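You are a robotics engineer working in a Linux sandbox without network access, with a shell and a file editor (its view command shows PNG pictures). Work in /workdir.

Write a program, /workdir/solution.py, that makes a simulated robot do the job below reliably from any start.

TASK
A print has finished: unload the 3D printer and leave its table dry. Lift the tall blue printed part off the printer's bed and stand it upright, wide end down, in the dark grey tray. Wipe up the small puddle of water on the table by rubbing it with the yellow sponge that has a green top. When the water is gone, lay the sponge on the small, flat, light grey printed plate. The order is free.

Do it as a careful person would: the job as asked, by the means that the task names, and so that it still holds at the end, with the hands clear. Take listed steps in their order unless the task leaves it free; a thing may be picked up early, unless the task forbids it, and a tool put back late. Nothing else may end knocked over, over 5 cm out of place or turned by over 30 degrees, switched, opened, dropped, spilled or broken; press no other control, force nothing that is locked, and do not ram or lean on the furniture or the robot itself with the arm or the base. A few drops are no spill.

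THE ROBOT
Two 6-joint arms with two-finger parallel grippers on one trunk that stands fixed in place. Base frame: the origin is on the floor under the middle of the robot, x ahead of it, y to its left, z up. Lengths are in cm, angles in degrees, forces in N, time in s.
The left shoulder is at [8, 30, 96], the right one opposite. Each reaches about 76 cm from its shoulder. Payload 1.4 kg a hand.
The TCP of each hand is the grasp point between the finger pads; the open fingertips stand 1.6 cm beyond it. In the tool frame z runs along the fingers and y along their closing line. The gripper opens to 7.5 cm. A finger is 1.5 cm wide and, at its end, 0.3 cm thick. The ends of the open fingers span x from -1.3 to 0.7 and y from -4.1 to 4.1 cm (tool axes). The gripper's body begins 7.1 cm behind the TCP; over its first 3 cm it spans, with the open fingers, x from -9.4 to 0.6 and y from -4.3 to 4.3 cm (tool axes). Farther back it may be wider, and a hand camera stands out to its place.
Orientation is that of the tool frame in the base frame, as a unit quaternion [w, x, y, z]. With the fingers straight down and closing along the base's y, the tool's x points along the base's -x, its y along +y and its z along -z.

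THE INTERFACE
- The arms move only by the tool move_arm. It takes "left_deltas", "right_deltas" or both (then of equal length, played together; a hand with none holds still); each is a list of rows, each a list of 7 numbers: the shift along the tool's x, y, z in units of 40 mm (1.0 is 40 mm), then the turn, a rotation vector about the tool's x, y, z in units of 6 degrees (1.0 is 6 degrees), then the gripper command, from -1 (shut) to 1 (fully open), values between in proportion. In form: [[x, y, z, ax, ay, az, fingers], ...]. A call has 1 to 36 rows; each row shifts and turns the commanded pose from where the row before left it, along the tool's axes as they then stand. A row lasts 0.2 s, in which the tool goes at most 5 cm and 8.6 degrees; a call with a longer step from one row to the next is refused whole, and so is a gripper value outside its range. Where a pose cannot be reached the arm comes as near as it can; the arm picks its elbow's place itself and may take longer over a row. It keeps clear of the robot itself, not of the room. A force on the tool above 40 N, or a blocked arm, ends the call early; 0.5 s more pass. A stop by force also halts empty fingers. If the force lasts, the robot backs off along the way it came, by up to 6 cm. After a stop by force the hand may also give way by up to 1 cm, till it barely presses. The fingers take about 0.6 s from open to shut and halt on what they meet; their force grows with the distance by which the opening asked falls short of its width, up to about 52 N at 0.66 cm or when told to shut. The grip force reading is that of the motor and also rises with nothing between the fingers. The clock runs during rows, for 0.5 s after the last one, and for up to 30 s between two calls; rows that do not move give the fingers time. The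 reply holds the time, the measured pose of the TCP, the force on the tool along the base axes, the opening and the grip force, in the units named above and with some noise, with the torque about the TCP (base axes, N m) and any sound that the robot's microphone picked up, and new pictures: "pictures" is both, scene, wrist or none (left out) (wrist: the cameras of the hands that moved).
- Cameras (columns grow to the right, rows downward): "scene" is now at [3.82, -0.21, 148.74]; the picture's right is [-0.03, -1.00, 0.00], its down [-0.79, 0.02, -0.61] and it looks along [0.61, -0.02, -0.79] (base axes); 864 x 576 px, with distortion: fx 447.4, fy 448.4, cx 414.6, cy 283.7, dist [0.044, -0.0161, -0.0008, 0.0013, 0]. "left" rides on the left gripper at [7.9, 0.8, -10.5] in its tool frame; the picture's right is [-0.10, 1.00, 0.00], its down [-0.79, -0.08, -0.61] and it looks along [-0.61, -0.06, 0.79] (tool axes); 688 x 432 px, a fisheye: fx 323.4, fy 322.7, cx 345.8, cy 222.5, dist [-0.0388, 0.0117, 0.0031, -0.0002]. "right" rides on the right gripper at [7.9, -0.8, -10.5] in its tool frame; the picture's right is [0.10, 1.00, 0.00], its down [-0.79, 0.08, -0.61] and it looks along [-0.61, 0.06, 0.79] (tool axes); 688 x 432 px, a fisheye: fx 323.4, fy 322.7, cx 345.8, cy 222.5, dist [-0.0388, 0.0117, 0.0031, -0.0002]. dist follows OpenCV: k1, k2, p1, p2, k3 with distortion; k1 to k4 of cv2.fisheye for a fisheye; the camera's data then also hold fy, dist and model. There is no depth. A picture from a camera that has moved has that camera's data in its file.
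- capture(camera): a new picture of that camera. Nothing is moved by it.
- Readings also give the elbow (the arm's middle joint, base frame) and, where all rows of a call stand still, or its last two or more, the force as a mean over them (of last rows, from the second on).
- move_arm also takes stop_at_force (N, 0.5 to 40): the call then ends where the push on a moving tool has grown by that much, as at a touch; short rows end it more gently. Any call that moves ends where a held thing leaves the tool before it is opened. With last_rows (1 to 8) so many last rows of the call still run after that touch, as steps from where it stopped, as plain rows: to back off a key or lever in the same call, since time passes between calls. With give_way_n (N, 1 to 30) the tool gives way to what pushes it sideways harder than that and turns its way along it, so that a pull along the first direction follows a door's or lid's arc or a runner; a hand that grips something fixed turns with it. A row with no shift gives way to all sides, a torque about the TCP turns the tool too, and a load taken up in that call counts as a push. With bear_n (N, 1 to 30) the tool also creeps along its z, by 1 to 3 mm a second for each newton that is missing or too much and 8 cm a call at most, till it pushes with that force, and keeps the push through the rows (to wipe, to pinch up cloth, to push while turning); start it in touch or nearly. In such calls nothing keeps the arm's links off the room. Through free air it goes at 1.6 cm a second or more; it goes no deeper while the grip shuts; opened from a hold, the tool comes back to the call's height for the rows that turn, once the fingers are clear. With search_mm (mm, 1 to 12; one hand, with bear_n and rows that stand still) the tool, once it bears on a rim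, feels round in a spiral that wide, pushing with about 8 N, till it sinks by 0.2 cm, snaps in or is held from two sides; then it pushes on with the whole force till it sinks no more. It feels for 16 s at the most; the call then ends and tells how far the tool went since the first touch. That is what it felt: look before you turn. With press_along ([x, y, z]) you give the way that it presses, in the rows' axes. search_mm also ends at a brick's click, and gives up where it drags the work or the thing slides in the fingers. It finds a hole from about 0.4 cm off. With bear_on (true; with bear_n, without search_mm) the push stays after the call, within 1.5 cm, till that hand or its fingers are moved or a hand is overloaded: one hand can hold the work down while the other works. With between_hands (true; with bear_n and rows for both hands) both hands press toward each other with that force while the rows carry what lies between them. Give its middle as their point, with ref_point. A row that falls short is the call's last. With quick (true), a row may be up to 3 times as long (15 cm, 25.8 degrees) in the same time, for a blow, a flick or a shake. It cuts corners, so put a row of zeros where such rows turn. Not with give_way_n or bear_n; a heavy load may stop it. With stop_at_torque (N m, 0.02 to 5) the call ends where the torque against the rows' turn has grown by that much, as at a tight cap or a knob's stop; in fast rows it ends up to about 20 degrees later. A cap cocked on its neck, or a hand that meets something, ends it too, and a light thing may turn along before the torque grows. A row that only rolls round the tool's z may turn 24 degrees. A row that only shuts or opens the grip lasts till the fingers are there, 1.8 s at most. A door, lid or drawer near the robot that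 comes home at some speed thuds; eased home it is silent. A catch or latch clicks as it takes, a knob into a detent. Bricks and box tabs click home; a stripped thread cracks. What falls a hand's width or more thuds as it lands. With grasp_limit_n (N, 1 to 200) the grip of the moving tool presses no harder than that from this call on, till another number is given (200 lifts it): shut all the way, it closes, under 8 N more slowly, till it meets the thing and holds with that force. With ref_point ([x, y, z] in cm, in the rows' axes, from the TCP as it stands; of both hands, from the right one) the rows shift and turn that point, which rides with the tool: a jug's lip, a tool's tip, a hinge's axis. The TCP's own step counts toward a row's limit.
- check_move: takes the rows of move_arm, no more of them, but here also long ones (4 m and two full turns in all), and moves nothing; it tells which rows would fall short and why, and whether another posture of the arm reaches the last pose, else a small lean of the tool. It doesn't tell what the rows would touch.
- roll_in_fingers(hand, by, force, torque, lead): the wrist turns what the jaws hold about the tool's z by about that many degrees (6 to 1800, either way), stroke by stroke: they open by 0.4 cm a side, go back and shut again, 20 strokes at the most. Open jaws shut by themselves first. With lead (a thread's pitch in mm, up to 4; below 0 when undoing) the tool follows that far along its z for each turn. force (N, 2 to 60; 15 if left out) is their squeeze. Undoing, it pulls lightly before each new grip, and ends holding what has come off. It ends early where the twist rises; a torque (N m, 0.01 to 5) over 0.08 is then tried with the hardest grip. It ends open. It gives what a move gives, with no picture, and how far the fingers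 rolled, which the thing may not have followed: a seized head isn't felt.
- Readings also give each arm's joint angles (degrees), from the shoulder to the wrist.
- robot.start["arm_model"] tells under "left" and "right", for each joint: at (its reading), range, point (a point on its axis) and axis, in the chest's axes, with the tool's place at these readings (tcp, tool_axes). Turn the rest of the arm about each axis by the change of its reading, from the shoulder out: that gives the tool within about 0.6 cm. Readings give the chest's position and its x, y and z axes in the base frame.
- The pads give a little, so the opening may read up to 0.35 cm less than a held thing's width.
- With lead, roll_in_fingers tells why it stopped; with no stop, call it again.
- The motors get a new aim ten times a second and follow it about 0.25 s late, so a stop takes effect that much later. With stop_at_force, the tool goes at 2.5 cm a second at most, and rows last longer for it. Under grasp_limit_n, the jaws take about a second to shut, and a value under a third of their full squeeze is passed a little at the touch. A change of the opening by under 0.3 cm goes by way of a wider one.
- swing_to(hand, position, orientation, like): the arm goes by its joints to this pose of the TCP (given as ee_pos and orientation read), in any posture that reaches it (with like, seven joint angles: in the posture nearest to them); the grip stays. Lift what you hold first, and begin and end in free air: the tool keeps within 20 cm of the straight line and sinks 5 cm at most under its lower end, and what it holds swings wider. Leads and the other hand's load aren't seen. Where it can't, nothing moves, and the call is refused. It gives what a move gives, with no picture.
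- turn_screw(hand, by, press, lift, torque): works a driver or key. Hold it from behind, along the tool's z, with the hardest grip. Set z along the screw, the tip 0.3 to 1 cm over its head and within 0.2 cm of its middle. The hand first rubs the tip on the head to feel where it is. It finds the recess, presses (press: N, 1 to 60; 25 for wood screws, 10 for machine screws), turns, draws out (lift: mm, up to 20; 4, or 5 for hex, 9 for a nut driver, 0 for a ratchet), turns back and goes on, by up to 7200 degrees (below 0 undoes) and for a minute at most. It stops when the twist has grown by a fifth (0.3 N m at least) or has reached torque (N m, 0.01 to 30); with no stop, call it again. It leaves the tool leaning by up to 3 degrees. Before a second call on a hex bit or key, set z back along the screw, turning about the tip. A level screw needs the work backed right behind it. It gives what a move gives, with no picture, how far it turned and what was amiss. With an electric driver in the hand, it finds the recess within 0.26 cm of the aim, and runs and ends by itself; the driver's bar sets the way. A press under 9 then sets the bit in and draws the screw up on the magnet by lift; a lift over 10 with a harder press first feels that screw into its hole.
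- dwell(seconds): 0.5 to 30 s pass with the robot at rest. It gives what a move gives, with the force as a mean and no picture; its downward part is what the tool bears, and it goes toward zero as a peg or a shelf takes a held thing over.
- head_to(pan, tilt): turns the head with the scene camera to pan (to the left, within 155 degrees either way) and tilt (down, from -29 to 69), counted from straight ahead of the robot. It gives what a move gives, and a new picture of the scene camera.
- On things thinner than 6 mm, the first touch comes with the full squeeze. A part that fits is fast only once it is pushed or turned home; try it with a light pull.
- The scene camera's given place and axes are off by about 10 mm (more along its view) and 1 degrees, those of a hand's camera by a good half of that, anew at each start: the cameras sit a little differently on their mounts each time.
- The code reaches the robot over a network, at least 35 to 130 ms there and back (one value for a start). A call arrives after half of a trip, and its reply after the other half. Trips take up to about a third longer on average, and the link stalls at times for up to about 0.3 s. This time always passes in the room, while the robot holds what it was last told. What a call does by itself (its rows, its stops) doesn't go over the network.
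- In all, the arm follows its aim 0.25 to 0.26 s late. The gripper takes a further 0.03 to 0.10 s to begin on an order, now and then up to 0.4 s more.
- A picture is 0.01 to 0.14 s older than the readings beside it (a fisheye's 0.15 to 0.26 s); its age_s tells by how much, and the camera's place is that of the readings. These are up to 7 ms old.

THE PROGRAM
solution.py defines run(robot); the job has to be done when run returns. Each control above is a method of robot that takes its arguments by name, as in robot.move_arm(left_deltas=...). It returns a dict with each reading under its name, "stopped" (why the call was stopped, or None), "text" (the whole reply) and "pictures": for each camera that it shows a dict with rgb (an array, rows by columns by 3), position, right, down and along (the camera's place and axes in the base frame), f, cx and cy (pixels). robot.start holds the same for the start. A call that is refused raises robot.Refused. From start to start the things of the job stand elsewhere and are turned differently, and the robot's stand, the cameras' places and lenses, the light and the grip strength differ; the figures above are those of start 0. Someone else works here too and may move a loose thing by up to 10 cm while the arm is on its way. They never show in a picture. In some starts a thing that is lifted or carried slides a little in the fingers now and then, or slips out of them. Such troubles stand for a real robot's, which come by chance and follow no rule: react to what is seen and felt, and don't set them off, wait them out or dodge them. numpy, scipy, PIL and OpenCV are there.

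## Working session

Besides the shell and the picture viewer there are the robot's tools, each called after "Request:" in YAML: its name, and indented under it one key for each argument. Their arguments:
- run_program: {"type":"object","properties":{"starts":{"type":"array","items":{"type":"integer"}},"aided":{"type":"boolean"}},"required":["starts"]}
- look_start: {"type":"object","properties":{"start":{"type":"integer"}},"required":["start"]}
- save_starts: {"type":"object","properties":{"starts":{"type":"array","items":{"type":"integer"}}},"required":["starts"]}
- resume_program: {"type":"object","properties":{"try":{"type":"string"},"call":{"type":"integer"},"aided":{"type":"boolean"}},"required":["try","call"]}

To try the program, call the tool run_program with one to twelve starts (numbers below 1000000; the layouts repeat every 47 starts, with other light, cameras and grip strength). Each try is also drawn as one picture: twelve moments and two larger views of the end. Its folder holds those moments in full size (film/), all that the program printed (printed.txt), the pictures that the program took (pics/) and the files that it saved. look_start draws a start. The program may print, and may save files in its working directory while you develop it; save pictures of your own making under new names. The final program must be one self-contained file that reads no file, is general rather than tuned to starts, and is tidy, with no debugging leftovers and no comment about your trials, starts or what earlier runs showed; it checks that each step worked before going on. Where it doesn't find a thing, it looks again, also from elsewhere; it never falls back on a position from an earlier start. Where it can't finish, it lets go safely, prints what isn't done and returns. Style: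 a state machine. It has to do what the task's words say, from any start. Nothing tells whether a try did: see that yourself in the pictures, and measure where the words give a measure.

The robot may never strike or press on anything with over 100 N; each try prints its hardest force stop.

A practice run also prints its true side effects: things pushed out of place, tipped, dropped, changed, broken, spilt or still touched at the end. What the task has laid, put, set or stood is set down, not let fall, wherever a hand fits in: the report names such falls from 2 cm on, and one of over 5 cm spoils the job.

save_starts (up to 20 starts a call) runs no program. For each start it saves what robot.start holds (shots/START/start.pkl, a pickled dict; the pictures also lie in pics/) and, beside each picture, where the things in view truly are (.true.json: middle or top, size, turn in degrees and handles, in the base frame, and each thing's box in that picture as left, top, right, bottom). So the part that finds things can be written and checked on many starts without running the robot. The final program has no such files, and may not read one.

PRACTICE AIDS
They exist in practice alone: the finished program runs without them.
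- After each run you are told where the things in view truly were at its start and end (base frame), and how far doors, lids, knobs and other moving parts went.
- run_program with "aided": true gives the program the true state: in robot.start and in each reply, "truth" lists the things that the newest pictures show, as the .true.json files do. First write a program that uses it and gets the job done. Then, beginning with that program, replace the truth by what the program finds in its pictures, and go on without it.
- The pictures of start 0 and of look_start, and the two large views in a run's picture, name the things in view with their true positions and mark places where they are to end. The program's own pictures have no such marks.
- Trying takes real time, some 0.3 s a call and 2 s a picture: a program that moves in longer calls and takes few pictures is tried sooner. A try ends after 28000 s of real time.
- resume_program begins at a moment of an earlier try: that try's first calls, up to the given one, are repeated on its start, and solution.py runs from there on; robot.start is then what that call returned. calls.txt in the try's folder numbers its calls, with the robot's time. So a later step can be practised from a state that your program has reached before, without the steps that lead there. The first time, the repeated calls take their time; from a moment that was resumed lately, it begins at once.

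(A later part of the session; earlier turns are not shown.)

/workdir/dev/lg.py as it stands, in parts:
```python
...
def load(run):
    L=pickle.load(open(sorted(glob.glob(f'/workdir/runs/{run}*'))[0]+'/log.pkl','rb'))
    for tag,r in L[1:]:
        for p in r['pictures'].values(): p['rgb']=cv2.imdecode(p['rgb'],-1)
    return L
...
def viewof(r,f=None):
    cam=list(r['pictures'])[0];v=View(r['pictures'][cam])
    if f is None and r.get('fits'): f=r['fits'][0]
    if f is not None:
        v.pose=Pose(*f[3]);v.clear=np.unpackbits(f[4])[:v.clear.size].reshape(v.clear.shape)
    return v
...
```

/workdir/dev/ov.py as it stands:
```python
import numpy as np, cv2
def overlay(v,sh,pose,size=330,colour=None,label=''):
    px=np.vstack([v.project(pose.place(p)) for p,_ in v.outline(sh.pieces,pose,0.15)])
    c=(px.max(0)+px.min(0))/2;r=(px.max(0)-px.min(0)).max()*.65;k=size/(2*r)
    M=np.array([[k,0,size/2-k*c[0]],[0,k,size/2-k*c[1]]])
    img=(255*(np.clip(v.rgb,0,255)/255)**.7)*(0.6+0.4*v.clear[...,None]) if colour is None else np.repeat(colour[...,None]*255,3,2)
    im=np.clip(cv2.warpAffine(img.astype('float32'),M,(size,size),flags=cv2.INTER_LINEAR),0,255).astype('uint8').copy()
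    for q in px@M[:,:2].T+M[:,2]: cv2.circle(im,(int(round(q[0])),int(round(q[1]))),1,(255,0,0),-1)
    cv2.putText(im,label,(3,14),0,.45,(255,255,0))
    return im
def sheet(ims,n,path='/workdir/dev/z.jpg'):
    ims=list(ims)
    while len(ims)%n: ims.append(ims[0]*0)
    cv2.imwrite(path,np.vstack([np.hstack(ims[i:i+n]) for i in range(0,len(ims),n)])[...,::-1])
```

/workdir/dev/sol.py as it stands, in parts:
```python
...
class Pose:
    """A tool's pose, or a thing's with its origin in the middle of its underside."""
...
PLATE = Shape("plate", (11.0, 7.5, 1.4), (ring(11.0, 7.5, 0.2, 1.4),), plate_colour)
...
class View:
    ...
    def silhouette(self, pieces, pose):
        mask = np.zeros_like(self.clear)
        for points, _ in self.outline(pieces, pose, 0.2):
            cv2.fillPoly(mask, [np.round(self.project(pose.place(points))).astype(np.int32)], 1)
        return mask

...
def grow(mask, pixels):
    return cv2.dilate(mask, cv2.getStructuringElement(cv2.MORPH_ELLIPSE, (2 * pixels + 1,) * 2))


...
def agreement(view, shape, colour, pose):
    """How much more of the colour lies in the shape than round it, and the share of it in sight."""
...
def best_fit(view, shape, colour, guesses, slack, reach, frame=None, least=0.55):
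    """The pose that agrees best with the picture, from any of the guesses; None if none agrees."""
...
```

```bash
cd /workdir/dev; sed -n 1,290p p3_job.py
```

```text
# ---------------------------------------------------------------- choosing poses

def choose(candidates, merit):
    return max(candidates, key=merit)


def lean_of(up):
    """The tool's lean at which this direction in tool axes points up."""
    return float(np.degrees(np.arctan2(-up[0], -up[2])))


def hand_pose(held, at, heading, lean):
    """The tool's pose that brings the middle of a held thing's underside to a point."""
    axes = tool_axes(heading, lean)
    return Pose(at - axes @ held.at, axes)


def placing(arm, held, at, heading, lean):
    """The same pose as the arm reads it, with the errors that were found at the grip."""
    return hand_pose(held, at + arm.height_error * UP, heading, lean + arm.lean_error)


def rests_on(thing, support, shape, margin):
    offset = np.abs(support.local(thing.at)[:2])
    return bool(np.all(offset < np.array(shape.size[:2]) / 2 - margin)) and thing.tilt < 20


def plan_part_grip(arm, part):
    """The steepest grip on the stem that leaves some reach to spare: a steep hand keeps its camera high."""
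    point = part.place(PART_GRIP_HEIGHT * UP)
    heading = arm.heading_to(point)

    def gripping(lean, short):
        return Pose(point - short * towards(heading), tool_axes(heading, lean))

    def merit(choice):
        lean, short = choice
        leeway = arm.leeway(gripping(*choice))
        return 20 * min(leeway, LEAST_SPARE) + 0.15 * min(leeway, 2.4) - 0.03 * lean - 0.4 * short ** 2

    return gripping(*choose(product(range(*PART_GRIP_LEAN), np.arange(0, 3.5, 0.15)), merit))


def plan_set_down(arm, held, things):
    """A pose that stands the part in the tray while the low hand camera clears the rim and the table.

    The hand comes from the left of the head's line of sight, so that the head sees the part's foot.
    """
    tray = things[TRAY]
    ahead = towards(arm.heading_to(tray.at))
    edges = np.vstack([pose.place(shape.edges()) for shape, pose in things.items() if shape is not PART])

    def setting(along, across, twist, tip):
        spot = tray.place([along, across, TRAY_FLOOR + PART.size[0] / 2 * np.sin(np.radians(tip))])
        heading = arm.heading_to(spot) + twist
        return spot - CREEP * towards(heading), heading, lean_of(held.axes[:, 2]) - tip

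    def merit(choice):
        along, across, twist, tip = choice
        camera = hand_pose(held, *setting(*choice)).shifted(CREEP / 2 * ahead).place(HAND_CAMERA)
        gap = min(cdist(camera, edges).min(), camera[:, 2].min() - TABLE_Z - TRAY_FLOOR) - HAND_CAMERA_RADIUS
        leeway = arm.leeway(placing(arm, held, *setting(*choice)).shifted(HOVER * UP))
        nearer = (tray.axes[:, 0] @ ahead) * along <= 0
        return (min(gap, 1.8) + min(gap, 0.7) + 2 * min(leeway, 1.5) - 0.04 * tip - 0.003 * abs(twist + 10)
                - 0.02 * max(twist, 0) - (0.07 if nearer else 0.3) * abs(along) - 1.2 * abs(across))

    choices = product((0, -1.5, 1.5, -3, 3), (0, -1, 1), range(-30, 11, 10), range(0, 16, 3))
    return placing(arm, held, *setting(*choose(choices, merit)))


def plan_sponge_grip(arm, sponge, goals):
    """A grip across the sponge, leaning as far as it takes to reach the places where it has to go."""

    def gripping(lean, flip, roll):
        point = sponge.place([0, 0, SPONGE_GRIP_HEIGHT + 0.03 * abs(roll)])
        return Pose(point, turn(roll * sponge.axes[:, 0]) @ tool_axes(sponge.yaw + flip, lean))

    def merit(choice):
        lean, _, roll = choice
        grip = gripping(*choice)
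        poses = [grip, grip.shifted(-7 * grip.axes[:, 2])]
        poses += [Pose(at_height(goal, TABLE_Z + 9), tool_axes(arm.heading_to(goal), lean)) for goal in goals]
        return min(*map(arm.leeway, poses), 1.5) - 0.04 * abs(lean - 32) - 0.06 * abs(roll)

    return gripping(*choose(product(range(24, 47, 2), (0, 180), range(-15, 16, 3)), merit))


def plan_tip(arm, sponge):
    """A pose beside the upper half of the green side of a sponge on its edge, and the push from there."""
    push = -sponge.axes[:, 2]
    beside = sponge.place(SPONGE.middle) + 2.8 * UP - 4.5 * push
    poses = [Pose(beside, tool_axes(bearing(push) + side, lean)) for side in (-90, 90) for lean in (10, 20, 30, 40)]
    return choose(poses, lambda p: min(arm.leeway(p), arm.leeway(p.shifted(7.5 * push)), 2.0)), 7.5 * push


def plan_wipe(arm, held, table, water, part):
    """The hand's path: down on the dry table beside the water, across it, then to and fro."""
    middle, lean = water.mean(axis=0), lean_of(held.axes[:, 2])
    footprint = SPONGE.edges(1.5) * [1, 1, 0]

    def room(at, heading):
        return min(table.at(table.room, Pose.upright(at, heading).place(footprint)).min(),
                   arm.freedom(hand_pose(held, at, heading, lean), part))

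    def beside(heading, side):
        way = towards(heading + side)
        return middle + way * (((water - middle) @ way).max() + (footprint @ towards(side)).max() + 1.0)

    def merit(choice):
        twist, side = choice
        heading = arm.heading_to(middle) + twist
        rooms = [room(at, heading) for at in np.linspace(beside(heading, side), middle, 3)]
        return min(*rooms, 2.5) - 0.01 * abs(twist) + 0.3 * abs(np.sin(np.radians(side)))

    twist, side = choose(product((0, -15, 15, -30, 30), range(0, 360, 45)), merit)
    heading = arm.heading_to(middle) + twist
    strokes = [-5.0 * towards(side)] + [np.array([x, y, 0]) for x in (0, -2.2, 2.2, 0) for y in (-4.8, 4.8)]
    path = [beside(heading, side)]
    for stroke in strokes:
        ends = [middle + share * turn(UP * heading) @ stroke for share in (1.0, 0.8, 0.6, 0.4)]
        path.append(next((end for end in ends if room(end, heading) > 0.3), middle))
    return [placing(arm, held, at, heading, lean) for at in path]


def plan_lay(arm, held, plate, part):
    """A pose that lays the sponge on the plate, as nearly along it as the arm allows."""
    spot = plate.place([0, 0, PLATE.size[2]])

    def laying(skew):
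        heading = plate.yaw + skew
        return hand_pose(held, spot - CREEP * towards(heading), heading, lean_of(held.axes[:, 2]))

    def merit(skew):
        pose = laying(skew)
        return min(arm.freedom(pose, part), arm.leeway(pose.shifted(HOVER * UP)), 1.2) - 0.02 * abs(wrap(skew, 180))

    return laying(choose(range(-180, 180, 6), merit))


def plan_lookouts(arm, goal, part):
    """Poses near a goal from which the hand camera sees past the sponge, the freest first."""
    side = goal.axes[:, 1]
    back = np.cross(UP, side)
    poses = [goal.shifted(way) for way in (HOVER * UP + 3 * back + 9 * side, HOVER * UP + 3 * back - 9 * side,
                                           11 * UP + 5 * back)]
    return sorted((p for p in poses if arm.freedom(p, part) > 0.3), key=lambda p: -arm.freedom(p, part))


def plan_put_down(arm, held, table, part):
    """A pose that sets a held thing on a dry spot of the table, where a steep hand can grip it again."""
    lean = lean_of(held.axes[:, 2])
    water = table.water(PUDDLE_AREA)

    def putting(spot, lean):
        return placing(arm, held, spot, arm.heading_to(spot), lean)

    def merit(spot):
        pose = putting(spot, low_lean)
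        room = table.at(table.room, [spot, *pose.place(HAND_CAMERA)]) - [5, 2, 2]
        dry = np.inf if water is None else cdist([spot], water).min() - 10
        reach = min(arm.freedom(pose, part), arm.leeway(putting(spot, min(lean, PART_GRIP_LEAN[0]))))
        return min(*room, dry, reach, 3.0) - 0.03 * flat_distance(spot, arm.pose.at)

    low_lean = min(lean, max(lean - 15, 85))
    return putting(choose(grid((38, 62, -44, 44), TABLE_Z, 4).reshape(-1, 3), merit), low_lean)


# ---------------------------------------------------------------- the job

class State(Enum):
    PREPARE = auto()
    SURVEY = auto()
    APPROACH_PART = auto()
    GRASP_PART = auto()
    FETCH_PART = auto()
    LIFT_PART = auto()
    SET_PART = auto()
    TIP_SPONGE = auto()
    GRASP_SPONGE = auto()
    CHECK_WATER = auto()
    WIPE = auto()
    LAY_SPONGE = auto()
    RECOVER = auto()
    PUT_DOWN = auto()
    FINISHED = auto()


class Job:
    """Each state has a method of its name, which returns the next state or raises StepFailed."""

    def __init__(self, robot):
        self.robot = robot
        self.left, self.right = self.arms = Arm(robot, "left"), Arm(robot, "right")
        self.head = Head(robot, self.arms)
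        self.visits = Counter()
        self.things = {}        # shape -> pose, as last seen
        self.obstacle = None    # the tall part's last known pose, which the right arm keeps clear of
        self.target = None      # the part's pose as the hand that goes for it has measured it
        self.origin = None      # where that hand has gripped the part, till the part is clear of that place
        self.held = None        # the pose in tool axes of what is being carried
        self.view = None        # the last picture of the whole table, and its map
        self.table = None
        self.puddle = None      # where the water was first seen
        self.water = None       # the points that were wet at the last look
        self.undone = ["nothing has been done"]

    def run(self):
        state = State.PREPARE
        while state is not State.FINISHED:
            self.visits[state] += 1
            try:
                state = getattr(self, state.name.lower())()
            except (StepFailed, self.robot.Refused) as trouble:
                print(f"{state.name} failed: {trouble}")
                state = State.RECOVER if self.visits[State.RECOVER] < SETBACKS + 2 * ATTEMPTS else State.FINISHED
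        print("Not done: " + "; ".join(self.undone) + "." if self.undone else "The job is done.")

    def may_try(self, state):
        return self.visits[state] < ATTEMPTS and self.visits[State.RECOVER] < SETBACKS

    # -------- seeing

    def look_round(self, wanted):
        """Finds the things and the water; turns the head to look again while something wanted is missing."""
        plate, self.things = self.things.get(PLATE), {}
        for angles in HEAD_ANGLES:
            view = self.head.look(angles)
            self.head.hide_arms(view)
            found = self.find_things(view, plate)
            table = TableMap(view, found)
            self.things = {**found, **self.things}
            self.obstacle = self.things.get(PART, self.obstacle)
            if angles == HEAD_ANGLES[0] or self.puddle is None:
                self.view, self.table = view, table
                self.water = table.water(PUDDLE_AREA) if self.puddle is None else table.water(DROP_AREA, self.puddle)
            if self.puddle is None and self.water is not None:
                self.puddle = self.water.mean(axis=0)
            if self.puddle is not None and all(shape in self.things for shape in wanted):
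                return

    def find_things(self, view, last_plate):
        """A plate that the sponge covers keeps the place where it was last seen."""
        part = find_part(view)
        sponge = None if self.right.holding else find_sponge(view)
        for shape, pose in ((PART, part), (SPONGE, sponge)):
            if pose:
                view.hide(view.silhouette(shape.pieces, pose), 2)
        tray, plate = find_flat(view, TRAY), find_flat(view, PLATE)
        if sponge and not plate and last_plate and flat_distance(sponge.at, last_plate.at) < 8:
            plate = last_plate
        if sponge and plate and flat_distance(sponge.at, plate.at) < 5:
            middle = sponge.place(SPONGE.middle)
            sponge = sponge.shifted(view.on_level(view.project(middle), middle[2] + PLATE.size[2]) - middle)
        return {shape: pose for shape, pose in zip((PART, SPONGE, TRAY, PLATE), (part, sponge, tray, plate)) if pose}

    def feel_and_see(self, arm, shape):
        """Checks that the thing is still in the hand, and measures how it lies there.

        Returns the picture, and whether it showed the thing clearly.
        """
        if not arm.holding:
            raise StepFailed(f"the {shape.name} is not in the hand")
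        view = arm.look()
        pose = measure_held(view, shape, arm.pose, self.held)
        if pose:
            self.held = arm.pose.inverse() @ pose
        return view, pose is not None

    # -------- states

    def prepare(self):
        for arm in self.arms:
            arm.calibrate()
        return State.SURVEY

    def survey(self):
        """With the hands out of the way, sees what is left to do."""
        for arm in self.arms:
            arm.go_aside(21, 56, 60, 20)
        self.look_round((PART, TRAY, SPONGE, PLATE))
        part, tray, sponge, plate = (self.things.get(shape) for shape in (PART, TRAY, SPONGE, PLATE))
        standing = part and tray and not on_bed(part) and rests_on(part, tray, TRAY, 2.5)
        laid = sponge and plate and rests_on(sponge, plate, PLATE, 1.5)
        checks = {"the blue part does not stand in the tray": standing,
                  "the water was not found": self.puddle is not None,
                  "the table is still wet": self.water is None,
                  "the sponge does not lie on the plate": laid}
        self.undone = [fault for fault, good in checks.items() if not good]
```

```bash
cd /workdir/dev; sed -n 290,560p p3_job.py; cat harness.py
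```

```text
        self.undone = [fault for fault, good in checks.items() if not good]
        if not standing and part and tray and self.may_try(State.APPROACH_PART):
            return State.APPROACH_PART
        to_wipe = self.water is not None and self.may_try(State.WIPE)
        if sponge and (to_wipe or (plate and not laid)):
            step = State.TIP_SPONGE if sponge.tilt > 45 else State.GRASP_SPONGE
            if self.may_try(step):
                return step
        return State.FINISHED

    def approach_part(self):
        """Closes in on the stem by stages, measuring it anew at each."""
        arm, part = self.left, self.things[PART]
        arm.go_aside(34, 33, 0, 40)
        distances = [17.0, 8.0, 3.0]
        for _ in range(7):
            grip = plan_part_grip(arm, part)
            heading = arm.heading_to(grip.at)
            stage = grip.shifted(-distances[0] * towards(heading))
            if distances[0] > 10:
                arm.reach(Pose(stage.at, tool_axes(heading, min(lean_of(grip.axes[2]), 88))), FAST, 1.5)
            else:
                arm.reach(stage, SLOW, 0.6)
            seen = measure_part(arm.look(), part)
            if not seen:
                raise StepFailed("the hand camera does not see the blue part")
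            expected, part = part, levelled(seen, arm.pose)
            if np.linalg.norm(part.at - expected.at) < 0.7 + distances[0] / 4:
                distances.pop(0)
            if not distances:
                self.target = part
                return State.GRASP_PART
        raise StepFailed("the hand did not get in line with the blue part")

    def grasp_part(self):
        """Shuts the fingers once the hand camera shows the stem between them."""
        arm, part = self.left, self.target
        goal = plan_part_grip(arm, part)
        for _ in range(7):
            arm.reach(goal, GENTLE, 0.5)
            seen = measure_part(arm.look(), part)
            if not seen:    # the bed's edge hides the part from a hand that is too low
                goal = arm.raised(part.at[2] + PART_GRIP_HEIGHT + 1.5 - arm.pose.at[2])
                continue
            self.target = part = levelled(seen, arm.pose)
            hand = Pose.upright(arm.pose.at, arm.heading)
            depth, aside, above = hand.local(part.place(PART_GRIP_HEIGHT * UP))
            goal = plan_part_grip(arm, part)
            at_limit = hand.local(goal.at)[0] < 0.25
            if depth < GRIP_DEPTH[0] or (depth > GRIP_DEPTH[1] and not at_limit):
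                continue
            if abs(aside) < 0.6 and abs(above) < 0.8:
                break
            goal = arm.raised(above).shifted(aside * hand.axes[:, 1])
        else:
            raise StepFailed("the hand did not get round the blue part")
        if depth > GRIP_DEPTH[1] and self.visits[State.FETCH_PART] < 2:
            return State.FETCH_PART
        self.held = arm.pose.inverse() @ seen
        arm.height_error = part.at[2] - self.things[PART].at[2]
        arm.lean_error = lean_of(arm.pose.axes[2]) - lean_of(self.held.axes[:, 2])
        arm.shut(PART_GRIP_FORCE)
        if not 2.3 < arm.width < 3.8:
            arm.open()
            raise StepFailed("the fingers did not close on the stem")
        self.origin = arm.pose
        return State.LIFT_PART

    def fetch_part(self):
        """Slides a part at the end of the arm's reach a little nearer; lower down the fingers reach farther."""
        arm = self.left
        back = -towards(arm.heading)
        arm.reach(arm.raised(self.target.at[2] + PART_FETCH_HEIGHT - arm.pose.at[2]), GENTLE, 0.6)
        arm.shut(PINCH_FORCE)
        if arm.holding:
            arm.shift(1.8 * back + 0.3 * UP, speed=GENTLE / 2)
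        arm.let_go()
        arm.shift(1.5 * back + UP, 1.5 * back + 2 * UP, speed=GENTLE)
        return State.GRASP_PART

    def lift_part(self):
        """Lifts the part clear of the bed's clips, and sees that it is, before drawing it out of the printer."""
        arm = self.left
        for height in PART_LIFT + np.array([2.0, 3.5, 5.0]):
            arm.move(arm.raised(self.origin.at[2] + height - arm.pose.at[2]), speed=SLOW)
            _, seen = self.feel_and_see(arm, PART)
            if seen and (arm.pose @ self.held).at[2] > self.target.at[2] + PART_LIFT:
                break
        else:
            print("The blue part was not seen to come up.")
            return State.PUT_DOWN
        if on_bed(self.things[PART]):
            back = -towards(arm.heading)
            arm.shift(1.5 * back + UP, speed=1.0 if arm.spare_reach(arm.pose) < NEARLY_STRAIGHT else SLOW)
            way = back * (DRAW_OUT - flat_distance(arm.pose.at, self.origin.at))
            arm.shift(0.3 * way + UP, 0.7 * way, speed=SLOW)
        self.origin = None
        return State.SET_PART

    def set_part(self):
        """Carries the part low till it hangs over the tray as that lies now, and lowers it till it stands."""
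        arm = self.left
        for _ in range(5):
            self.feel_and_see(arm, PART)
            self.see_tray()
            goal = plan_set_down(arm, self.held, self.things)
            above = goal.shifted(HOVER * UP)
            if np.linalg.norm(above.at - arm.pose.at) < 3.5:
                break
            if arm.pose.at[2] > above.at[2] + 3:
                arm.shift(UP * (above.at[2] + 1 - arm.pose.at[2]))
            arm.reach(above, tolerance=1.0)
        else:
            raise StepFailed("the part did not get over the tray")
        if arm.touch_down(goal) > 1.6:
            arm.shift(HOVER * UP)
            raise StepFailed("the part came to rest above the tray's floor")
        self.obstacle = Pose.upright(at_height((arm.pose @ self.held).at, TABLE_Z + TRAY_FLOOR))
        arm.let_go()
        arm.withdraw()
        return State.SURVEY

    def see_tray(self):
        """Finds the tray relative to the foot of the part in the hand."""
        for angles in HEAD_ANGLES:
            view = self.head.look(angles)
            part = (self.left.pose @ self.held).shifted(-self.left.height_error * UP)
            foot = find_foot(view, part)
            if foot:
                self.head.learn(FOOT, view, foot, part)
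            self.head.hide_arms(view)
            view.hide(view.silhouette(PART.pieces, part), 3)
            tray = find_flat(view, TRAY, self.things[TRAY])
            if tray:
                self.things[TRAY] = tray
                return
            self.left.shift(8 * towards(self.left.heading + 135))
        raise StepFailed("the tray is not in sight")

    def tip_sponge(self):
        """Pushes a sponge that stands on its edge over, so that it lies with the green side up."""
        arm = self.right
        start, push = plan_tip(arm, self.things[SPONGE])
        arm.move(arm.stand_off(start, 7 * UP))
        arm.open(0.5)
        arm.reach(start, SLOW, 0.6)
        arm.shift(push, speed=SLOW)
        arm.shift(6 * UP)
        arm.open()
        return State.SURVEY

    def grasp_sponge(self):
        """Lines the fingers up over the sponge before they sink: one that brushes it would tip it up."""
        arm, sponge = self.right, self.things[SPONGE]
        goals = [self.things[PLATE].at] if PLATE in self.things else []
        if self.water is not None:
            goals.append(self.puddle + 2 * towards(arm.heading_to(self.puddle)))
        grip, distance = plan_sponge_grip(arm, sponge, goals), 12.0
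        for _ in range(9):
            arm.reach(arm.stand_off(grip, -distance * grip.axes[:, 2]),
                      *((FAST, 1.5) if distance > 10 else (SLOW, 0.3)))
            sponge = measure_flat(arm.look(), SPONGE, sponge, arm.pose)
            if not sponge:
                raise StepFailed("the hand camera does not see the sponge")
            grip = plan_sponge_grip(arm, sponge, goals)
            miss = np.abs(grip.local(arm.pose.at)[:2])
            if distance < 10 and miss[0] < 1.2 and miss[1] < 0.25 and arm.error(Pose(arm.pose.at, grip.axes)) < 1:
                break
            distance = 5.0 if miss.max() < 4 else 12.0
        else:
            raise StepFailed("the hand did not get over the sponge")
        first_seen = self.things[SPONGE]
        if flat_distance(sponge.at, first_seen.at) < 3.5:
            self.head.learn(SPONGE, self.view, first_seen, Pose(at_height(sponge.at, first_seen.at[2]), sponge.axes))
        for distance in (4.2, 3.4, 2.4, 0.0):
            arm.reach(grip.shifted(-distance * grip.axes[:, 2]), SLOW, 0.35)
        held = arm.pose.inverse() @ sponge
        self.held = Pose(held.at * [1, 0, 1], tool_axes(0, lean_of(held.axes[:, 2])).T)
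        arm.height_error = sponge.at[2] - first_seen.at[2]
        arm.shut(SPONGE_GRIP_FORCE)
        if arm.width < SPONGE_HOLD_WIDTH and self.may_try(State.GRASP_SPONGE):
            arm.open()
            raise StepFailed("the fingers have no good hold of the sponge")
        arm.shift(-6 * arm.pose.axes[:, 2])
        self.feel_and_see(arm, SPONGE)
        return State.CHECK_WATER

    def check_water(self):
        arm = self.right
        arm.go_aside(32, 40, 15, lean_of(self.held.axes[:, 2]))
        self.feel_and_see(arm, SPONGE)
        self.look_round((PLATE,))
        if arm.width < SPONGE_HOLD_WIDTH and self.may_try(State.PUT_DOWN):
            return State.PUT_DOWN
        if self.water is not None and self.may_try(State.WIPE):
            return State.WIPE
        return State.LAY_SPONGE

    def wipe(self):
        arm = self.right
        path = plan_wipe(arm, self.held, self.table, self.water, self.obstacle)
        arm.move(arm.stand_off(path[0].shifted(HOVER * UP), 3 * UP))
        arm.touch_down(path[0])
        arm.shift(*np.diff([pose.at for pose in path], axis=0), speed=6.0)
        arm.shift(HOVER * UP)
        return State.CHECK_WATER

    def lay_sponge(self):
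        """Measures the plate with the hand camera, past the sponge, and lowers the sponge on to it."""
        arm, plate, part = self.right, self.things.get(PLATE), self.obstacle
        if not plate:
            raise StepFailed("the plate is not in sight")
        seen = None
        for lookout in plan_lookouts(arm, plan_lay(arm, self.held, plate, part), part):
            arm.reach(lookout, FAST, 1.5)
            view, _ = self.feel_and_see(arm, SPONGE)
            view.hide(view.silhouette(SPONGE.pieces, arm.pose @ self.held), 12)
            seen = measure_flat(view, PLATE, plate.shifted(arm.height_error * UP), arm.pose)
            if seen:
                break
        if not seen and self.visits[State.LAY_SPONGE] == 1:
            raise StepFailed("the hand camera does not see the plate")
        goal = plan_lay(arm, self.held, seen or plate.shifted(arm.height_error * UP), part)
        arm.move(goal.shifted(HOVER * UP), speed=STEADY)
        arm.touch_down(goal)
        arm.shift(SINK_STEP * UP, speed=SLOW)
        arm.let_go()
        arm.withdraw()
        return State.SURVEY

    def recover(self):
        """Takes up the work again with what is still in a hand; clears an empty hand away."""
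        carrying = State.LIFT_PART if self.origin else State.SET_PART
        for arm, last_step, first_step in ((self.left, carrying, carrying),
                                           (self.right, State.LAY_SPONGE, State.CHECK_WATER)):
            if arm.holding and self.may_try(last_step):
                return first_step
            if arm.holding and self.visits[State.PUT_DOWN] < ATTEMPTS:
                return State.PUT_DOWN
        for arm in self.arms:
            if arm.pose.at[0] > 26:
                arm.open()
                arm.withdraw()
        return State.SURVEY

    def put_down(self):
        """Sets the thing in the hand back, or on a free spot of the table, to grip it anew or to give up on it."""
        if self.left.holding:
            arm, goal = self.left, self.origin or plan_put_down(self.left, self.held, self.table, None)
        else:
            arm, goal = self.right, plan_put_down(self.right, self.held, self.table, self.obstacle)
        arm.rise_to(goal.at[2] + HOVER)
        arm.move(goal.shifted(HOVER * UP), speed=STEADY)
        arm.touch_down(goal)
        arm.let_go()
        arm.withdraw()
        return State.SURVEY


def run(robot):
    Job(robot).run()


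# ======== development harness (not part of the final program)
import pickle as _pickle, time as _time, traceback as _tb, contextlib as _cl
np.set_printoptions(precision=2, suppress=True, linewidth=200)
_LOG = []
_STATE = ['']
_TRUTH = {}
_NAMES = {"blue part": 'blue printed part', "foot of the blue part": 'blue printed part', "tray": 'finished parts tray', "sponge": 'sponge', "plate": 'grey printed plate'}


class _Proxy:
    def __init__(s, robot):
        s._r = robot; s.start = robot.start; s.Refused = robot.Refused; s.n = 0
        _LOG.append(('start', robot.start))

    def __getattr__(s, name):
        f = getattr(s._r, name)

        def call(**kw):
            r = f(**kw); s.n += 1
            for t in r.get('truth') or []:
                o = _TRUTH.get(t['name'])
                mine = {'blue printed part': ('FETCH_PART', 'LIFT_PART', 'SET_PART', 'PUT_DOWN'), 'sponge': ('GRASP_SPONGE', 'CHECK_WATER', 'WIPE', 'LAY_SPONGE')}.get(t['name'], ())
                if o and t['name'] in _NAMES.values() and 'centre' in t and np.linalg.norm(np.subtract(t['centre'], o['centre'])) > 1.5 and not (o['st'] in mine and (t['name'] != 'sponge' or o['st'] != 'GRASP_SPONGE' or o['centre'][2] > 94 or t['centre'][2] > 94)) and not (_STATE[0] in mine and t['centre'][2] > 94):
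                    print(f"MOVED {t['name']} {o['centre']} -> {t['centre']} yaw {o.get('yaw')} -> {t.get('yaw')} at #{s.n}")
                _TRUTH[t['name']] = {**t, 'st': _STATE[0]}
            q = dict(r); q['pictures'] = {c: {**p, 'rgb': cv2.imencode('.png', np.ascontiguousarray(p['rgb']))[1]} for c, p in (r.get('pictures') or {}).items()}
            q['kw'] = kw; q['call'] = name
            _LOG.append((_STATE[0], q))
            side = 'left' if 'left_deltas' in kw else 'right' if 'right_deltas' in kw else None
            if side:
                w, x, y, z = r[side + '_orientation']; R = Rotation.from_quat([x, y, z, w]).as_matrix()
                d = np.array(kw[side + '_deltas'])
                print(f"  #{s.n} t={r['time']} {side[0]} n={len(d)} d={np.linalg.norm(d[:, :3].sum(0)) * 4:.1f} at={np.array(r[side + '_ee_pos'])} hd={bearing(R[:, 1]) - 90:.0f} lean={lean_of(R[2]):.1f} w={r[side + '_width']} F={r[side + '_wrist_force']} {'PIC' if q['pictures'] else ''} {r['stopped'] or ''}" + (' | ' + ' '.join(l for l in r['text'].split('\n') if 'sound' in l.lower() or 'heard' in l.lower()) if 'sound' in r['text'].lower() or 'heard' in r['text'].lower() else ''))
            else:
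                print(f"  #{s.n} t={r.get('time')} {name} {kw}")
            return r
        return call


def _wrap():
    g = globals()
    bf = g['best_fit']

    def best_fit_logged(view, shape, colour, guesses, *a, **k):
        p = bf(view, shape, colour, guesses, *a, **k)
        t = _TRUTH.get(_NAMES[shape.name])
        tt = f" truth {t['centre']} {t.get('yaw', '')} {t.get('tilt', '')}" if t else ''
        if p is None: print(f"    fit {shape.name} {'hand' if view.fisheye else 'head'}: NONE of {len(guesses)}{tt}")
        else:
            sc = agreement(view, shape, colour, p)
            print(f"    fit {shape.name} {'hand' if view.fisheye else 'head'}: mid {p.place([0, 0, shape.size[2] / 2])} yaw {p.yaw:.0f} tilt {rotvec(swing(UP, p.axes[:, 2]))[:2].round(1)} agr {sc[0]:.2f}/{sc[1]:.2f}{tt}")
        _LOG[-1][1].setdefault('fits', []).append((shape.name, view.fisheye, None if p is None else (p.at, p.axes), (view.pose.at, view.pose.axes), np.packbits(view.clear), [(q.at, q.axes) for q in guesses]))
        return p
    g['best_fit'] = best_fit_logged
    td = Arm.touch_down

    def td_logged(self, z):
        print('    touch_down to', z.at)
        d = td(self, z); print(f'    touch {d:.2f} above expected, height_error {self.height_error:.2f}'); return d
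    Arm.touch_down = td_logged
    lg = Arm.let_go

    def lg_logged(self):
        if _TRUTH and self.side == 'left':
            self.play(np.zeros((1, 6)), pictures='wrist'); t = _TRUTH['blue printed part']
            print('    release', t['centre'], t.get('tilt'), 'hand', self.pose.at, 'hd', round(self.heading))
        lg(self)
    Arm.let_go = lg_logged
    for st in State:
        if hasattr(Job, st.name.lower()):
            def mk(f, n):
                def h(self):
                    _STATE[0] = n; print('==', n)
                    out = f(self)
                    if n == 'PREPARE': print('    corr', [a.pose.axes.T @ a.look().given.axes @ a.camera_correction.at for a in self.arms] if 0 else [a.camera_correction.at for a in self.arms])
                    if n in ('SURVEY', 'CHECK_WATER'): print('    water', None if self.water is None else (self.water.mean(0), len(self.water) * CELL ** 2), self.undone if n == 'SURVEY' else '', 'headcorr', self.head.correction.at, rotvec(self.head.correction.axes))
                    if self.held is not None and n not in ('SURVEY', 'RECOVER'): print(f'    held at {self.held.at} lean {lean_of(self.held.axes[:, 2]):.1f}')
                    return out
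                return h
            setattr(Job, st.name.lower(), mk(getattr(Job, st.name.lower()), st.name))


_wrap()
_run = run


def run(robot):
    try:
        with open('trace.txt', 'w') as f, _cl.redirect_stdout(f):
            _run(_Proxy(robot))
    except Exception:
        _tb.print_exc(); print(_tb.format_exc())
    finally:
        _pickle.dump(_LOG, open('log.pkl', 'wb'))
        if _TRUTH:
            for a, b in (('blue printed part', 'finished parts tray'), ('sponge', 'grey printed plate')):
                if a in _TRUTH and b in _TRUTH:
                    print(a[:6], Pose.upright(_TRUTH[b]['centre'], _TRUTH[b]['yaw']).local(_TRUTH[a]['centre']).round(1), _TRUTH[a].get('tilt', ''), end='; ')
        lines = open('trace.txt').read().split('\n')
        print(' '.join(l[3:] if l.startswith('==') else '\n' + l + '\n' for l in lines if l and not l.startswith(' ')).replace('PREPARE SURVEY APPROACH_PART GRASP_PART LIFT_PART SET_PART SURVEY', 'part-ok').replace('GRASP_SPONGE CHECK_WATER WIPE CHECK_WATER LAY_SPONGE SURVEY', 'sponge-ok'))
```

```bash
cd /workdir; ls runs | tail -30; grep -h "fit plate hand" runs/01[2-7]*/trace.txt | sed 's/.*agr/agr/; s/.*NONE/NONE/' | awk '{print $2}' | sort | tr '\n' ' '; echo; cat dev/t21.py; cat dev/t23.py
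```

```text
011_start15
011_start16
011_start20
011_start25
011_start27
011_start28
011_start29
011_start30
011_start4
011_start9
012_start4
013_start4
014_start4
015_start20
015_start22
015_start31
015_start32
015_start33
015_start34
015_start35
015_start4
016_start20
016_start24
016_start4
017_start24
017_start36
017_start37
017_start38
017_start39
017_start4
0.80/0.91 0.88/0.76 0.88/0.85 0.90/0.81 0.94/0.69 0.94/0.95 0.95/0.45 0.95/0.64 0.95/0.70 0.95/0.71 0.95/0.75 0.95/0.85 0.95/0.90 0.95/0.91 0.96/0.84 0.96/0.93 of of of of of 
from lg import *
ims=[]
for arg in sys.argv[1:]:
    run,ks=arg.split(':');L=load(run)
    for k in map(int,ks.split(',')):
        r=L[k][1];a=full(r,.6,f'{run} #{k}');v=viewof(r);S=SH[r['fits'][0][0]]
        b=cv2.resize(np.dstack([(S.colour(v)*255*(0.4+0.6*v.clear)).astype('uint8')]*3),a.shape[1::-1])
        g=Pose(*r['fits'][0][5][0])
        for pts,_ in v.outline(S.pieces,g,.3):
            for q in v.project(g.place(pts)): cv2.circle(b,(int(q[0]*b.shape[1]/v.rgb.shape[1]),int(q[1]*b.shape[0]/v.rgb.shape[0])),1,(255,0,0),-1)
        ims+=[a,b]
sheet(ims,2)
from sol import *
from kin import start,truth
from t1 import ids,tyaw
import sys
np.set_printoptions(precision=1,suppress=True,linewidth=200)
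class R: pass
r=R();r.start=start(0)
L=Arm(r,'left')
for i in ids:
    T=truth(i);g=lambda n,z:Pose.upright(at_height(T[n]['centre'],z),tyaw(T[n]) if n!='blue printed part' else 0)
    th={PART:g('blue printed part',98.9),TRAY:g('finished parts tray',90),SPONGE:g('sponge',90),PLATE:g('grey printed plate',90)}
    far=th[PART].at[0]>78
    if far!=int(sys.argv[1]): continue
    s=f"{i:2d}"
    for H,h in (((98,11.2),(103,11),(108,10.8)) if far else ((86,11.2),(97,10.8))):
        held=Pose(np.array([-.4,0,h]),tool_axes(0,H)).inverse()
        sd=plan_set_down(L,held,th);pp=sd@held;cam=sd.shifted(CREEP*towards(bearing(sd.axes[:,1])-90)/2).place(HAND_CAMERA)
        edges=np.vstack([pose.place(shape.edges()) for shape,pose in th.items() if shape is not PART]);gap=min(cdist(cam,edges).min(),cam[:,2].min()-90.4)-1.9
        s+=f" | {str(th[TRAY].local(pp.at)[:2]):12s} tw{wrap(bearing(sd.axes[:,1])-90-L.heading_to(pp.at)):4.0f} tip{pp.tilt:3.0f} gap{gap:4.1f} lw{min(L.leeway(sd),L.leeway(sd.shifted(6*UP))):4.1f}"
    print(s)
```

```bash
cd /workdir; for r in runs/017_*; do echo $r; grep -A0 -h "touch_down to\|release\|touch " $r/trace.txt | head -3; head -c 300 $r/printed.txt; done
```

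```text
runs/017_start24
    touch_down to [ 62.9   -4.85 103.96]
--
    touch -0.42 above expected, height_error 2.32
blue p [-0.1  0.9  5.9] 0; sponge [-0.6  0.7  2.3] ; part-ok sponge-ok 
The job is done.

runs/017_start36
    touch_down to [ 56.    17.26 100.96]
--
    touch 0.03 above expected, height_error -0.65
blue p [ 0.1 -0.1  5.9] 0; sponge [-0.1  0.7  2.3] ; part-ok sponge-ok 
The job is done.

runs/017_start37
    touch_down to [ 66.69   3.41 101.17]
--
    touch -0.10 above expected, height_error -0.94
blue p [-0.4  0.2  5.9] 0; sponge [ 0.1 -0.   2.3] ; part-ok sponge-ok 
The job is done.

runs/017_start38
    touch_down to [ 64.05   8.73 103.56]
--
    touch -0.36 above expected, height_error 1.74
blue p [0.2 0.1 5.9] 0; sponge [-0.  -1.1  2.3] ; part-ok GRASP_SPONGE CHECK_WATER WIPE CHECK_WATER LAY_SPONGE 
LAY_SPONGE failed: the hand camera does not see the plate
 RECOVER CHECK_WATER LAY_SPONGE SURVEY 
The job is done.

runs/017_start39
    touch_down to [ 61.99   6.51 102.7 ]
--
    touch -0.13 above expected, height_error 0.44
blue p [-4.3  0.4  5.9] 0; sponge [-0.4 -0.4  2.3] ; part-ok sponge-ok 
The job is done.

runs/017_start4
    release [80.1, 23.9, 105.8] 0 hand [ 80.8   23.73 104.43] hd -5
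--
    touch_down to [64.88  2.57 99.14]
blue p [-2.4  0.6  5.9] 0; sponge [0.7 0.5 2.3] ; PREPARE SURVEY APPROACH_PART GRASP_PART FETCH_PART GRASP_PART LIFT_PART SET_PART SURVEY sponge-ok 
The job is done.
```

```bash
cd /workdir/dev; cat lg.py; cat > t26.py <<'E'
from lg import *
import glob,os
for d in sorted(glob.glob('/workdir/runs/01[0-9]_*')):
    run=os.path.basename(d)
    try: L=load(run)
    except Exception as e: continue
    for k,(st,r) in enumerate(L):
        if st=='LAY_SPONGE' and r.get('fits'):
            for f in r['fits']:
                if f[0]=='plate' and f[1]:
                    v=viewof(r); v.pose=Pose(*f[3]); v.clear=np.unpackbits(f[4])[:v.clear.size].reshape(v.clear.shape)
                    col=PLATE.colour(v)
                    p=best_fit(v,PLATE,col,[Pose(*q) for q in f[5]],(3,3,1.2,4,4,12),24,least=0.2)
                    if p is None: print(run,k,'none');continue
                    ins=v.silhouette(PLATE.pieces,p);ar=(grow(ins,15)>ins)&(v.clear>0);ins=(ins>0)&(v.clear>0)
                    print(run,k,np.round(agreement(v,PLATE,col,p),2),'blue in',np.percentile(v.blueness[ins],[10,50]).round(3),'out',np.percentile(v.blueness[ar],[50,80]).round(3),'light',np.percentile(v.lightness[ins],[10,50]).round(2),np.percentile(v.lightness[ar],[50]).round(2))
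E
python3 t26.py
```

```text
import sys,pickle,glob,cv2,numpy as np
from sol import *
from ov import overlay,sheet
np.set_printoptions(precision=2,suppress=True,linewidth=200)
SH={s.name:s for s in(PART,TRAY,SPONGE,PLATE,FOOT)}
def load(run):
    L=pickle.load(open(sorted(glob.glob(f'/workdir/runs/{run}*'))[0]+'/log.pkl','rb'))
    for tag,r in L[1:]:
        for p in r['pictures'].values(): p['rgb']=cv2.imdecode(p['rgb'],-1)
    return L
def toolof(r,side):
    w,x,y,z=r[side+'_orientation'];return Pose(np.array(r[side+'_ee_pos']),Rotation.from_quat([x,y,z,w]).as_matrix())
def viewof(r,f=None):
    cam=list(r['pictures'])[0];v=View(r['pictures'][cam])
    if f is None and r.get('fits'): f=r['fits'][0]
    if f is not None:
        v.pose=Pose(*f[3]);v.clear=np.unpackbits(f[4])[:v.clear.size].reshape(v.clear.shape)
    return v
def full(r,sc=.6,label=''):
    v=viewof(r,r['fits'][-1] if r.get('fits') else None)
    im=(255*(np.clip(v.rgb,0,255)/255)**.8*(0.65+.35*v.clear[...,None])).astype('uint8').copy()
    for f in r.get('fits',[]):
        if f[2] is not None:
            p=Pose(*f[2]);v.pose=Pose(*f[3])
            for pts,_ in v.outline(SH[f[0]].pieces,p,.3):
                for q in v.project(p.place(pts)): cv2.circle(im,(int(round(q[0])),int(round(q[1]))),1,(255,0,0),-1)
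    im=cv2.resize(im,(int(864*sc),int(560*sc)),interpolation=cv2.INTER_AREA);cv2.putText(im,label,(4,16),0,.5,(255,255,0));return im
if __name__=='__main__':
    ims=[]
    for arg in sys.argv[2:]:
        run,ks=arg.split(':');L=load(run)
        ks=[int(k) for k in ks.split(',')] if ks[0].isdigit() else [k for k,(t,r) in enumerate(L) if t==ks and r['pictures']]
        ims+=[full(L[k][1],float(sys.argv[1]),f'{run} #{k} {L[k][0]}') for k in ks]
    sheet(ims,max(1,int(1.85/float(sys.argv[1]))))
010_start15 97 [0.95 0.97] blue in [0.1 0.1] out [-0.    0.02] light [-0.06 -0.03] [-0.11]
010_start16 87 [0.96 0.85] blue in [0.09 0.1 ] out [-0.01  0.03] light [-0.07  0.01] [-0.14]
010_start17 84 [0.93 0.62] blue in [0.1 0.1] out [0.01 0.06] light [-0.12 -0.02] [-0.77]
010_start19 86 [0.94 0.85] blue in [0.09 0.09] out [-0.01  0.03] light [-0.06 -0.02] [-0.12]
010_start21 80 [0.94 0.68] blue in [0.09 0.1 ] out [-0.01  0.02] light [-0.03  0.  ] [-0.16]
010_start22 80 [0.95 0.74] blue in [0.09 0.1 ] out [0.   0.03] light [-0.12 -0.05] [-0.1]
010_start23 82 [0.95 0.67] blue in [0.1 0.1] out [0.01 0.06] light [-0.07 -0.  ] [-0.57]
010_start24 86 [0.95 0.73] blue in [0.1  0.11] out [0.01 0.06] light [-0.03  0.04] [-0.51]
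010_start25 97 [0.93 0.86] blue in [0.11 0.11] out [0.01 0.07] light [0.01 0.08] [-0.06]
010_start26 86 [0.83 0.89] blue in [0.07 0.08] out [-0.02 -0.  ] light [-0.05  0.  ] [-0.2]
010_start4 126 [0.89 0.81] blue in [0.08 0.09] out [-0.02  0.01] light [-0.09 -0.04] [-0.12]
011_start15 84 [0.96 0.98] blue in [0.1 0.1] out [-0.    0.02] light [-0.05 -0.01] [-0.11]
011_start16 88 [0.96 0.82] blue in [0.09 0.1 ] out [-0.01  0.03] light [-0.03  0.07] [-0.12]
011_start20 86 [0.95 0.7 ] blue in [0.09 0.1 ] out [0.   0.04] light [-0.07  0.03] [-0.55]
011_start25 100 [0.93 0.83] blue in [0.11 0.11] out [0.01 0.07] light [0.02 0.07] [-0.04]
011_start27 82 [0.82 0.95] blue in [0.07 0.08] out [-0.01  0.02] light [-0.02  0.03] [-0.09]
011_start28 85 [0.96 0.8 ] blue in [0.1  0.11] out [-0.01  0.03] light [-0.02  0.04] [-0.35]
011_start29 100 [0.88 0.85] blue in [0.08 0.08] out [-0.02  0.01] light [-0.04 -0.  ] [-0.12]
011_start30 83 [0.94 0.9 ] blue in [0.08 0.09] out [-0.02  0.02] light [-0.02  0.02] [-0.09]
011_start4 117 [0.84 0.85] blue in [0.07 0.08] out [-0.02  0.01] light [-0.08 -0.02] [-0.09]
011_start9 90 [0.94 0.8 ] blue in [0.1 0.1] out [0.01 0.05] light [-0.03  0.03] [-0.08]
015_start20 96 [0.95 0.64] blue in [0.09 0.1 ] out [0.01 0.04] light [-0.08  0.03] [-0.6]
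015_start22 86 [0.95 0.75] blue in [0.09 0.1 ] out [0.   0.03] light [-0.13 -0.05] [-0.1]
015_start31 89 [0.94 0.9 ] blue in [0.08 0.09] out [-0.01  0.03] light [-0.03  0.  ] [-0.11]
015_start32 103 [0.78 0.88] blue in [0.07 0.08] out [-0.03  0.01] light [-0.02  0.02] [-0.44]
015_start32 106 [0.72 0.41] blue in [0.06 0.07] out [-0.    0.06] light [-0.01  0.08] [-0.41]
015_start32 111 [0.78 0.81] blue in [0.07 0.08] out [-0.03  0.01] light [-0.03  0.01] [-0.45]
015_start32 114 [0.95 0.45] blue in [0.09 0.1 ] out [-0.    0.06] light [0.01 0.1 ] [-0.4]
015_start33 117 [0.94 0.95] blue in [0.09 0.1 ] out [0.   0.03] light [-0.01  0.04] [-0.08]
015_start34 93 [0.79 0.91] blue in [0.07 0.08] out [-0.03 -0.01] light [-0.02  0.02] [-0.09]
015_start35 84 [0.95 0.91] blue in [0.1 0.1] out [0.   0.06] light [-0.03  0.  ] [-0.07]
015_start4 271 [0.87 0.85] blue in [0.08 0.08] out [-0.02  0.01] light [-0.09 -0.04] [-0.11]
016_start20 119 [0.95 0.71] blue in [0.09 0.1 ] out [0.   0.04] light [-0.08  0.03] [-0.55]
016_start24 87 [0.95 0.7 ] blue in [0.1  0.11] out [0.01 0.06] light [-0.06  0.04] [-0.5]
016_start4 399 [0.96 0.93] blue in [0.09 0.1 ] out [0.   0.04] light [-0.09 -0.01] [-0.13]
017_start24 94 [0.94 0.69] blue in [0.1  0.11] out [0.01 0.06] light [-0.05  0.04] [-0.46]
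017_start36 90 [0.96 0.84] blue in [0.09 0.1 ] out [-0.    0.04] light [-0.05  0.03] [-0.4]
017_start37 97 [0.86 0.76] blue in [0.08 0.08] out [-0.03  0.  ] light [-0.06 -0.03] [-0.48]
017_start38 95 [0.74 0.84] blue in [0.07 0.07] out [-0.03  0.  ] light [-0.06 -0.03] [-0.31]
017_start38 101 [0.7  0.86] blue in [0.07 0.07] out [-0.03  0.  ] light [-0.07 -0.03] [-0.38]
017_start39 95 [0.95 0.85] blue in [0.09 0.1 ] out [-0.    0.01] light [-0.06 -0.03] [-0.08]
017_start4 107 [0.88 0.81] blue in [0.08 0.08] out [-0.02  0.01] light [-0.08 -0.03] [-0.1]
```

View /workdir/start0/pics/000_scene.png

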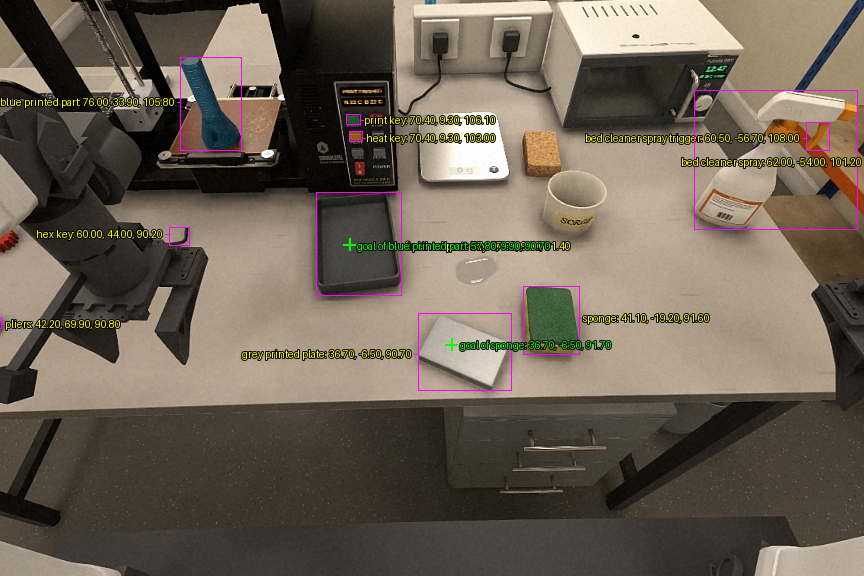

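```bash
cd /workdir; ls runs/017_start39 runs/017_start39/film; ls runs/*.png runs/*.jpg 2>/dev/null | tail -3; cat shots/0/pics/*scene*.true.json | python3 -c "import json,sys; [print(t) for t in json.load(sys.stdin)]" 2>/dev/null | cut -c1-260 | head -30
```

```text
runs/017_start39:
calls.txt
film
film.png
log.pkl
pics
printed.txt
solution.py
trace.txt

runs/017_start39/film:
00_0s.png
01_17s.png
02_29s.png
03_48s.png
04_60s.png
05_73s.png
06_88s.png
07_108s.png
08_123s.png
09_147s.png
10_165s.png
11_184s.png
time_s
things
```

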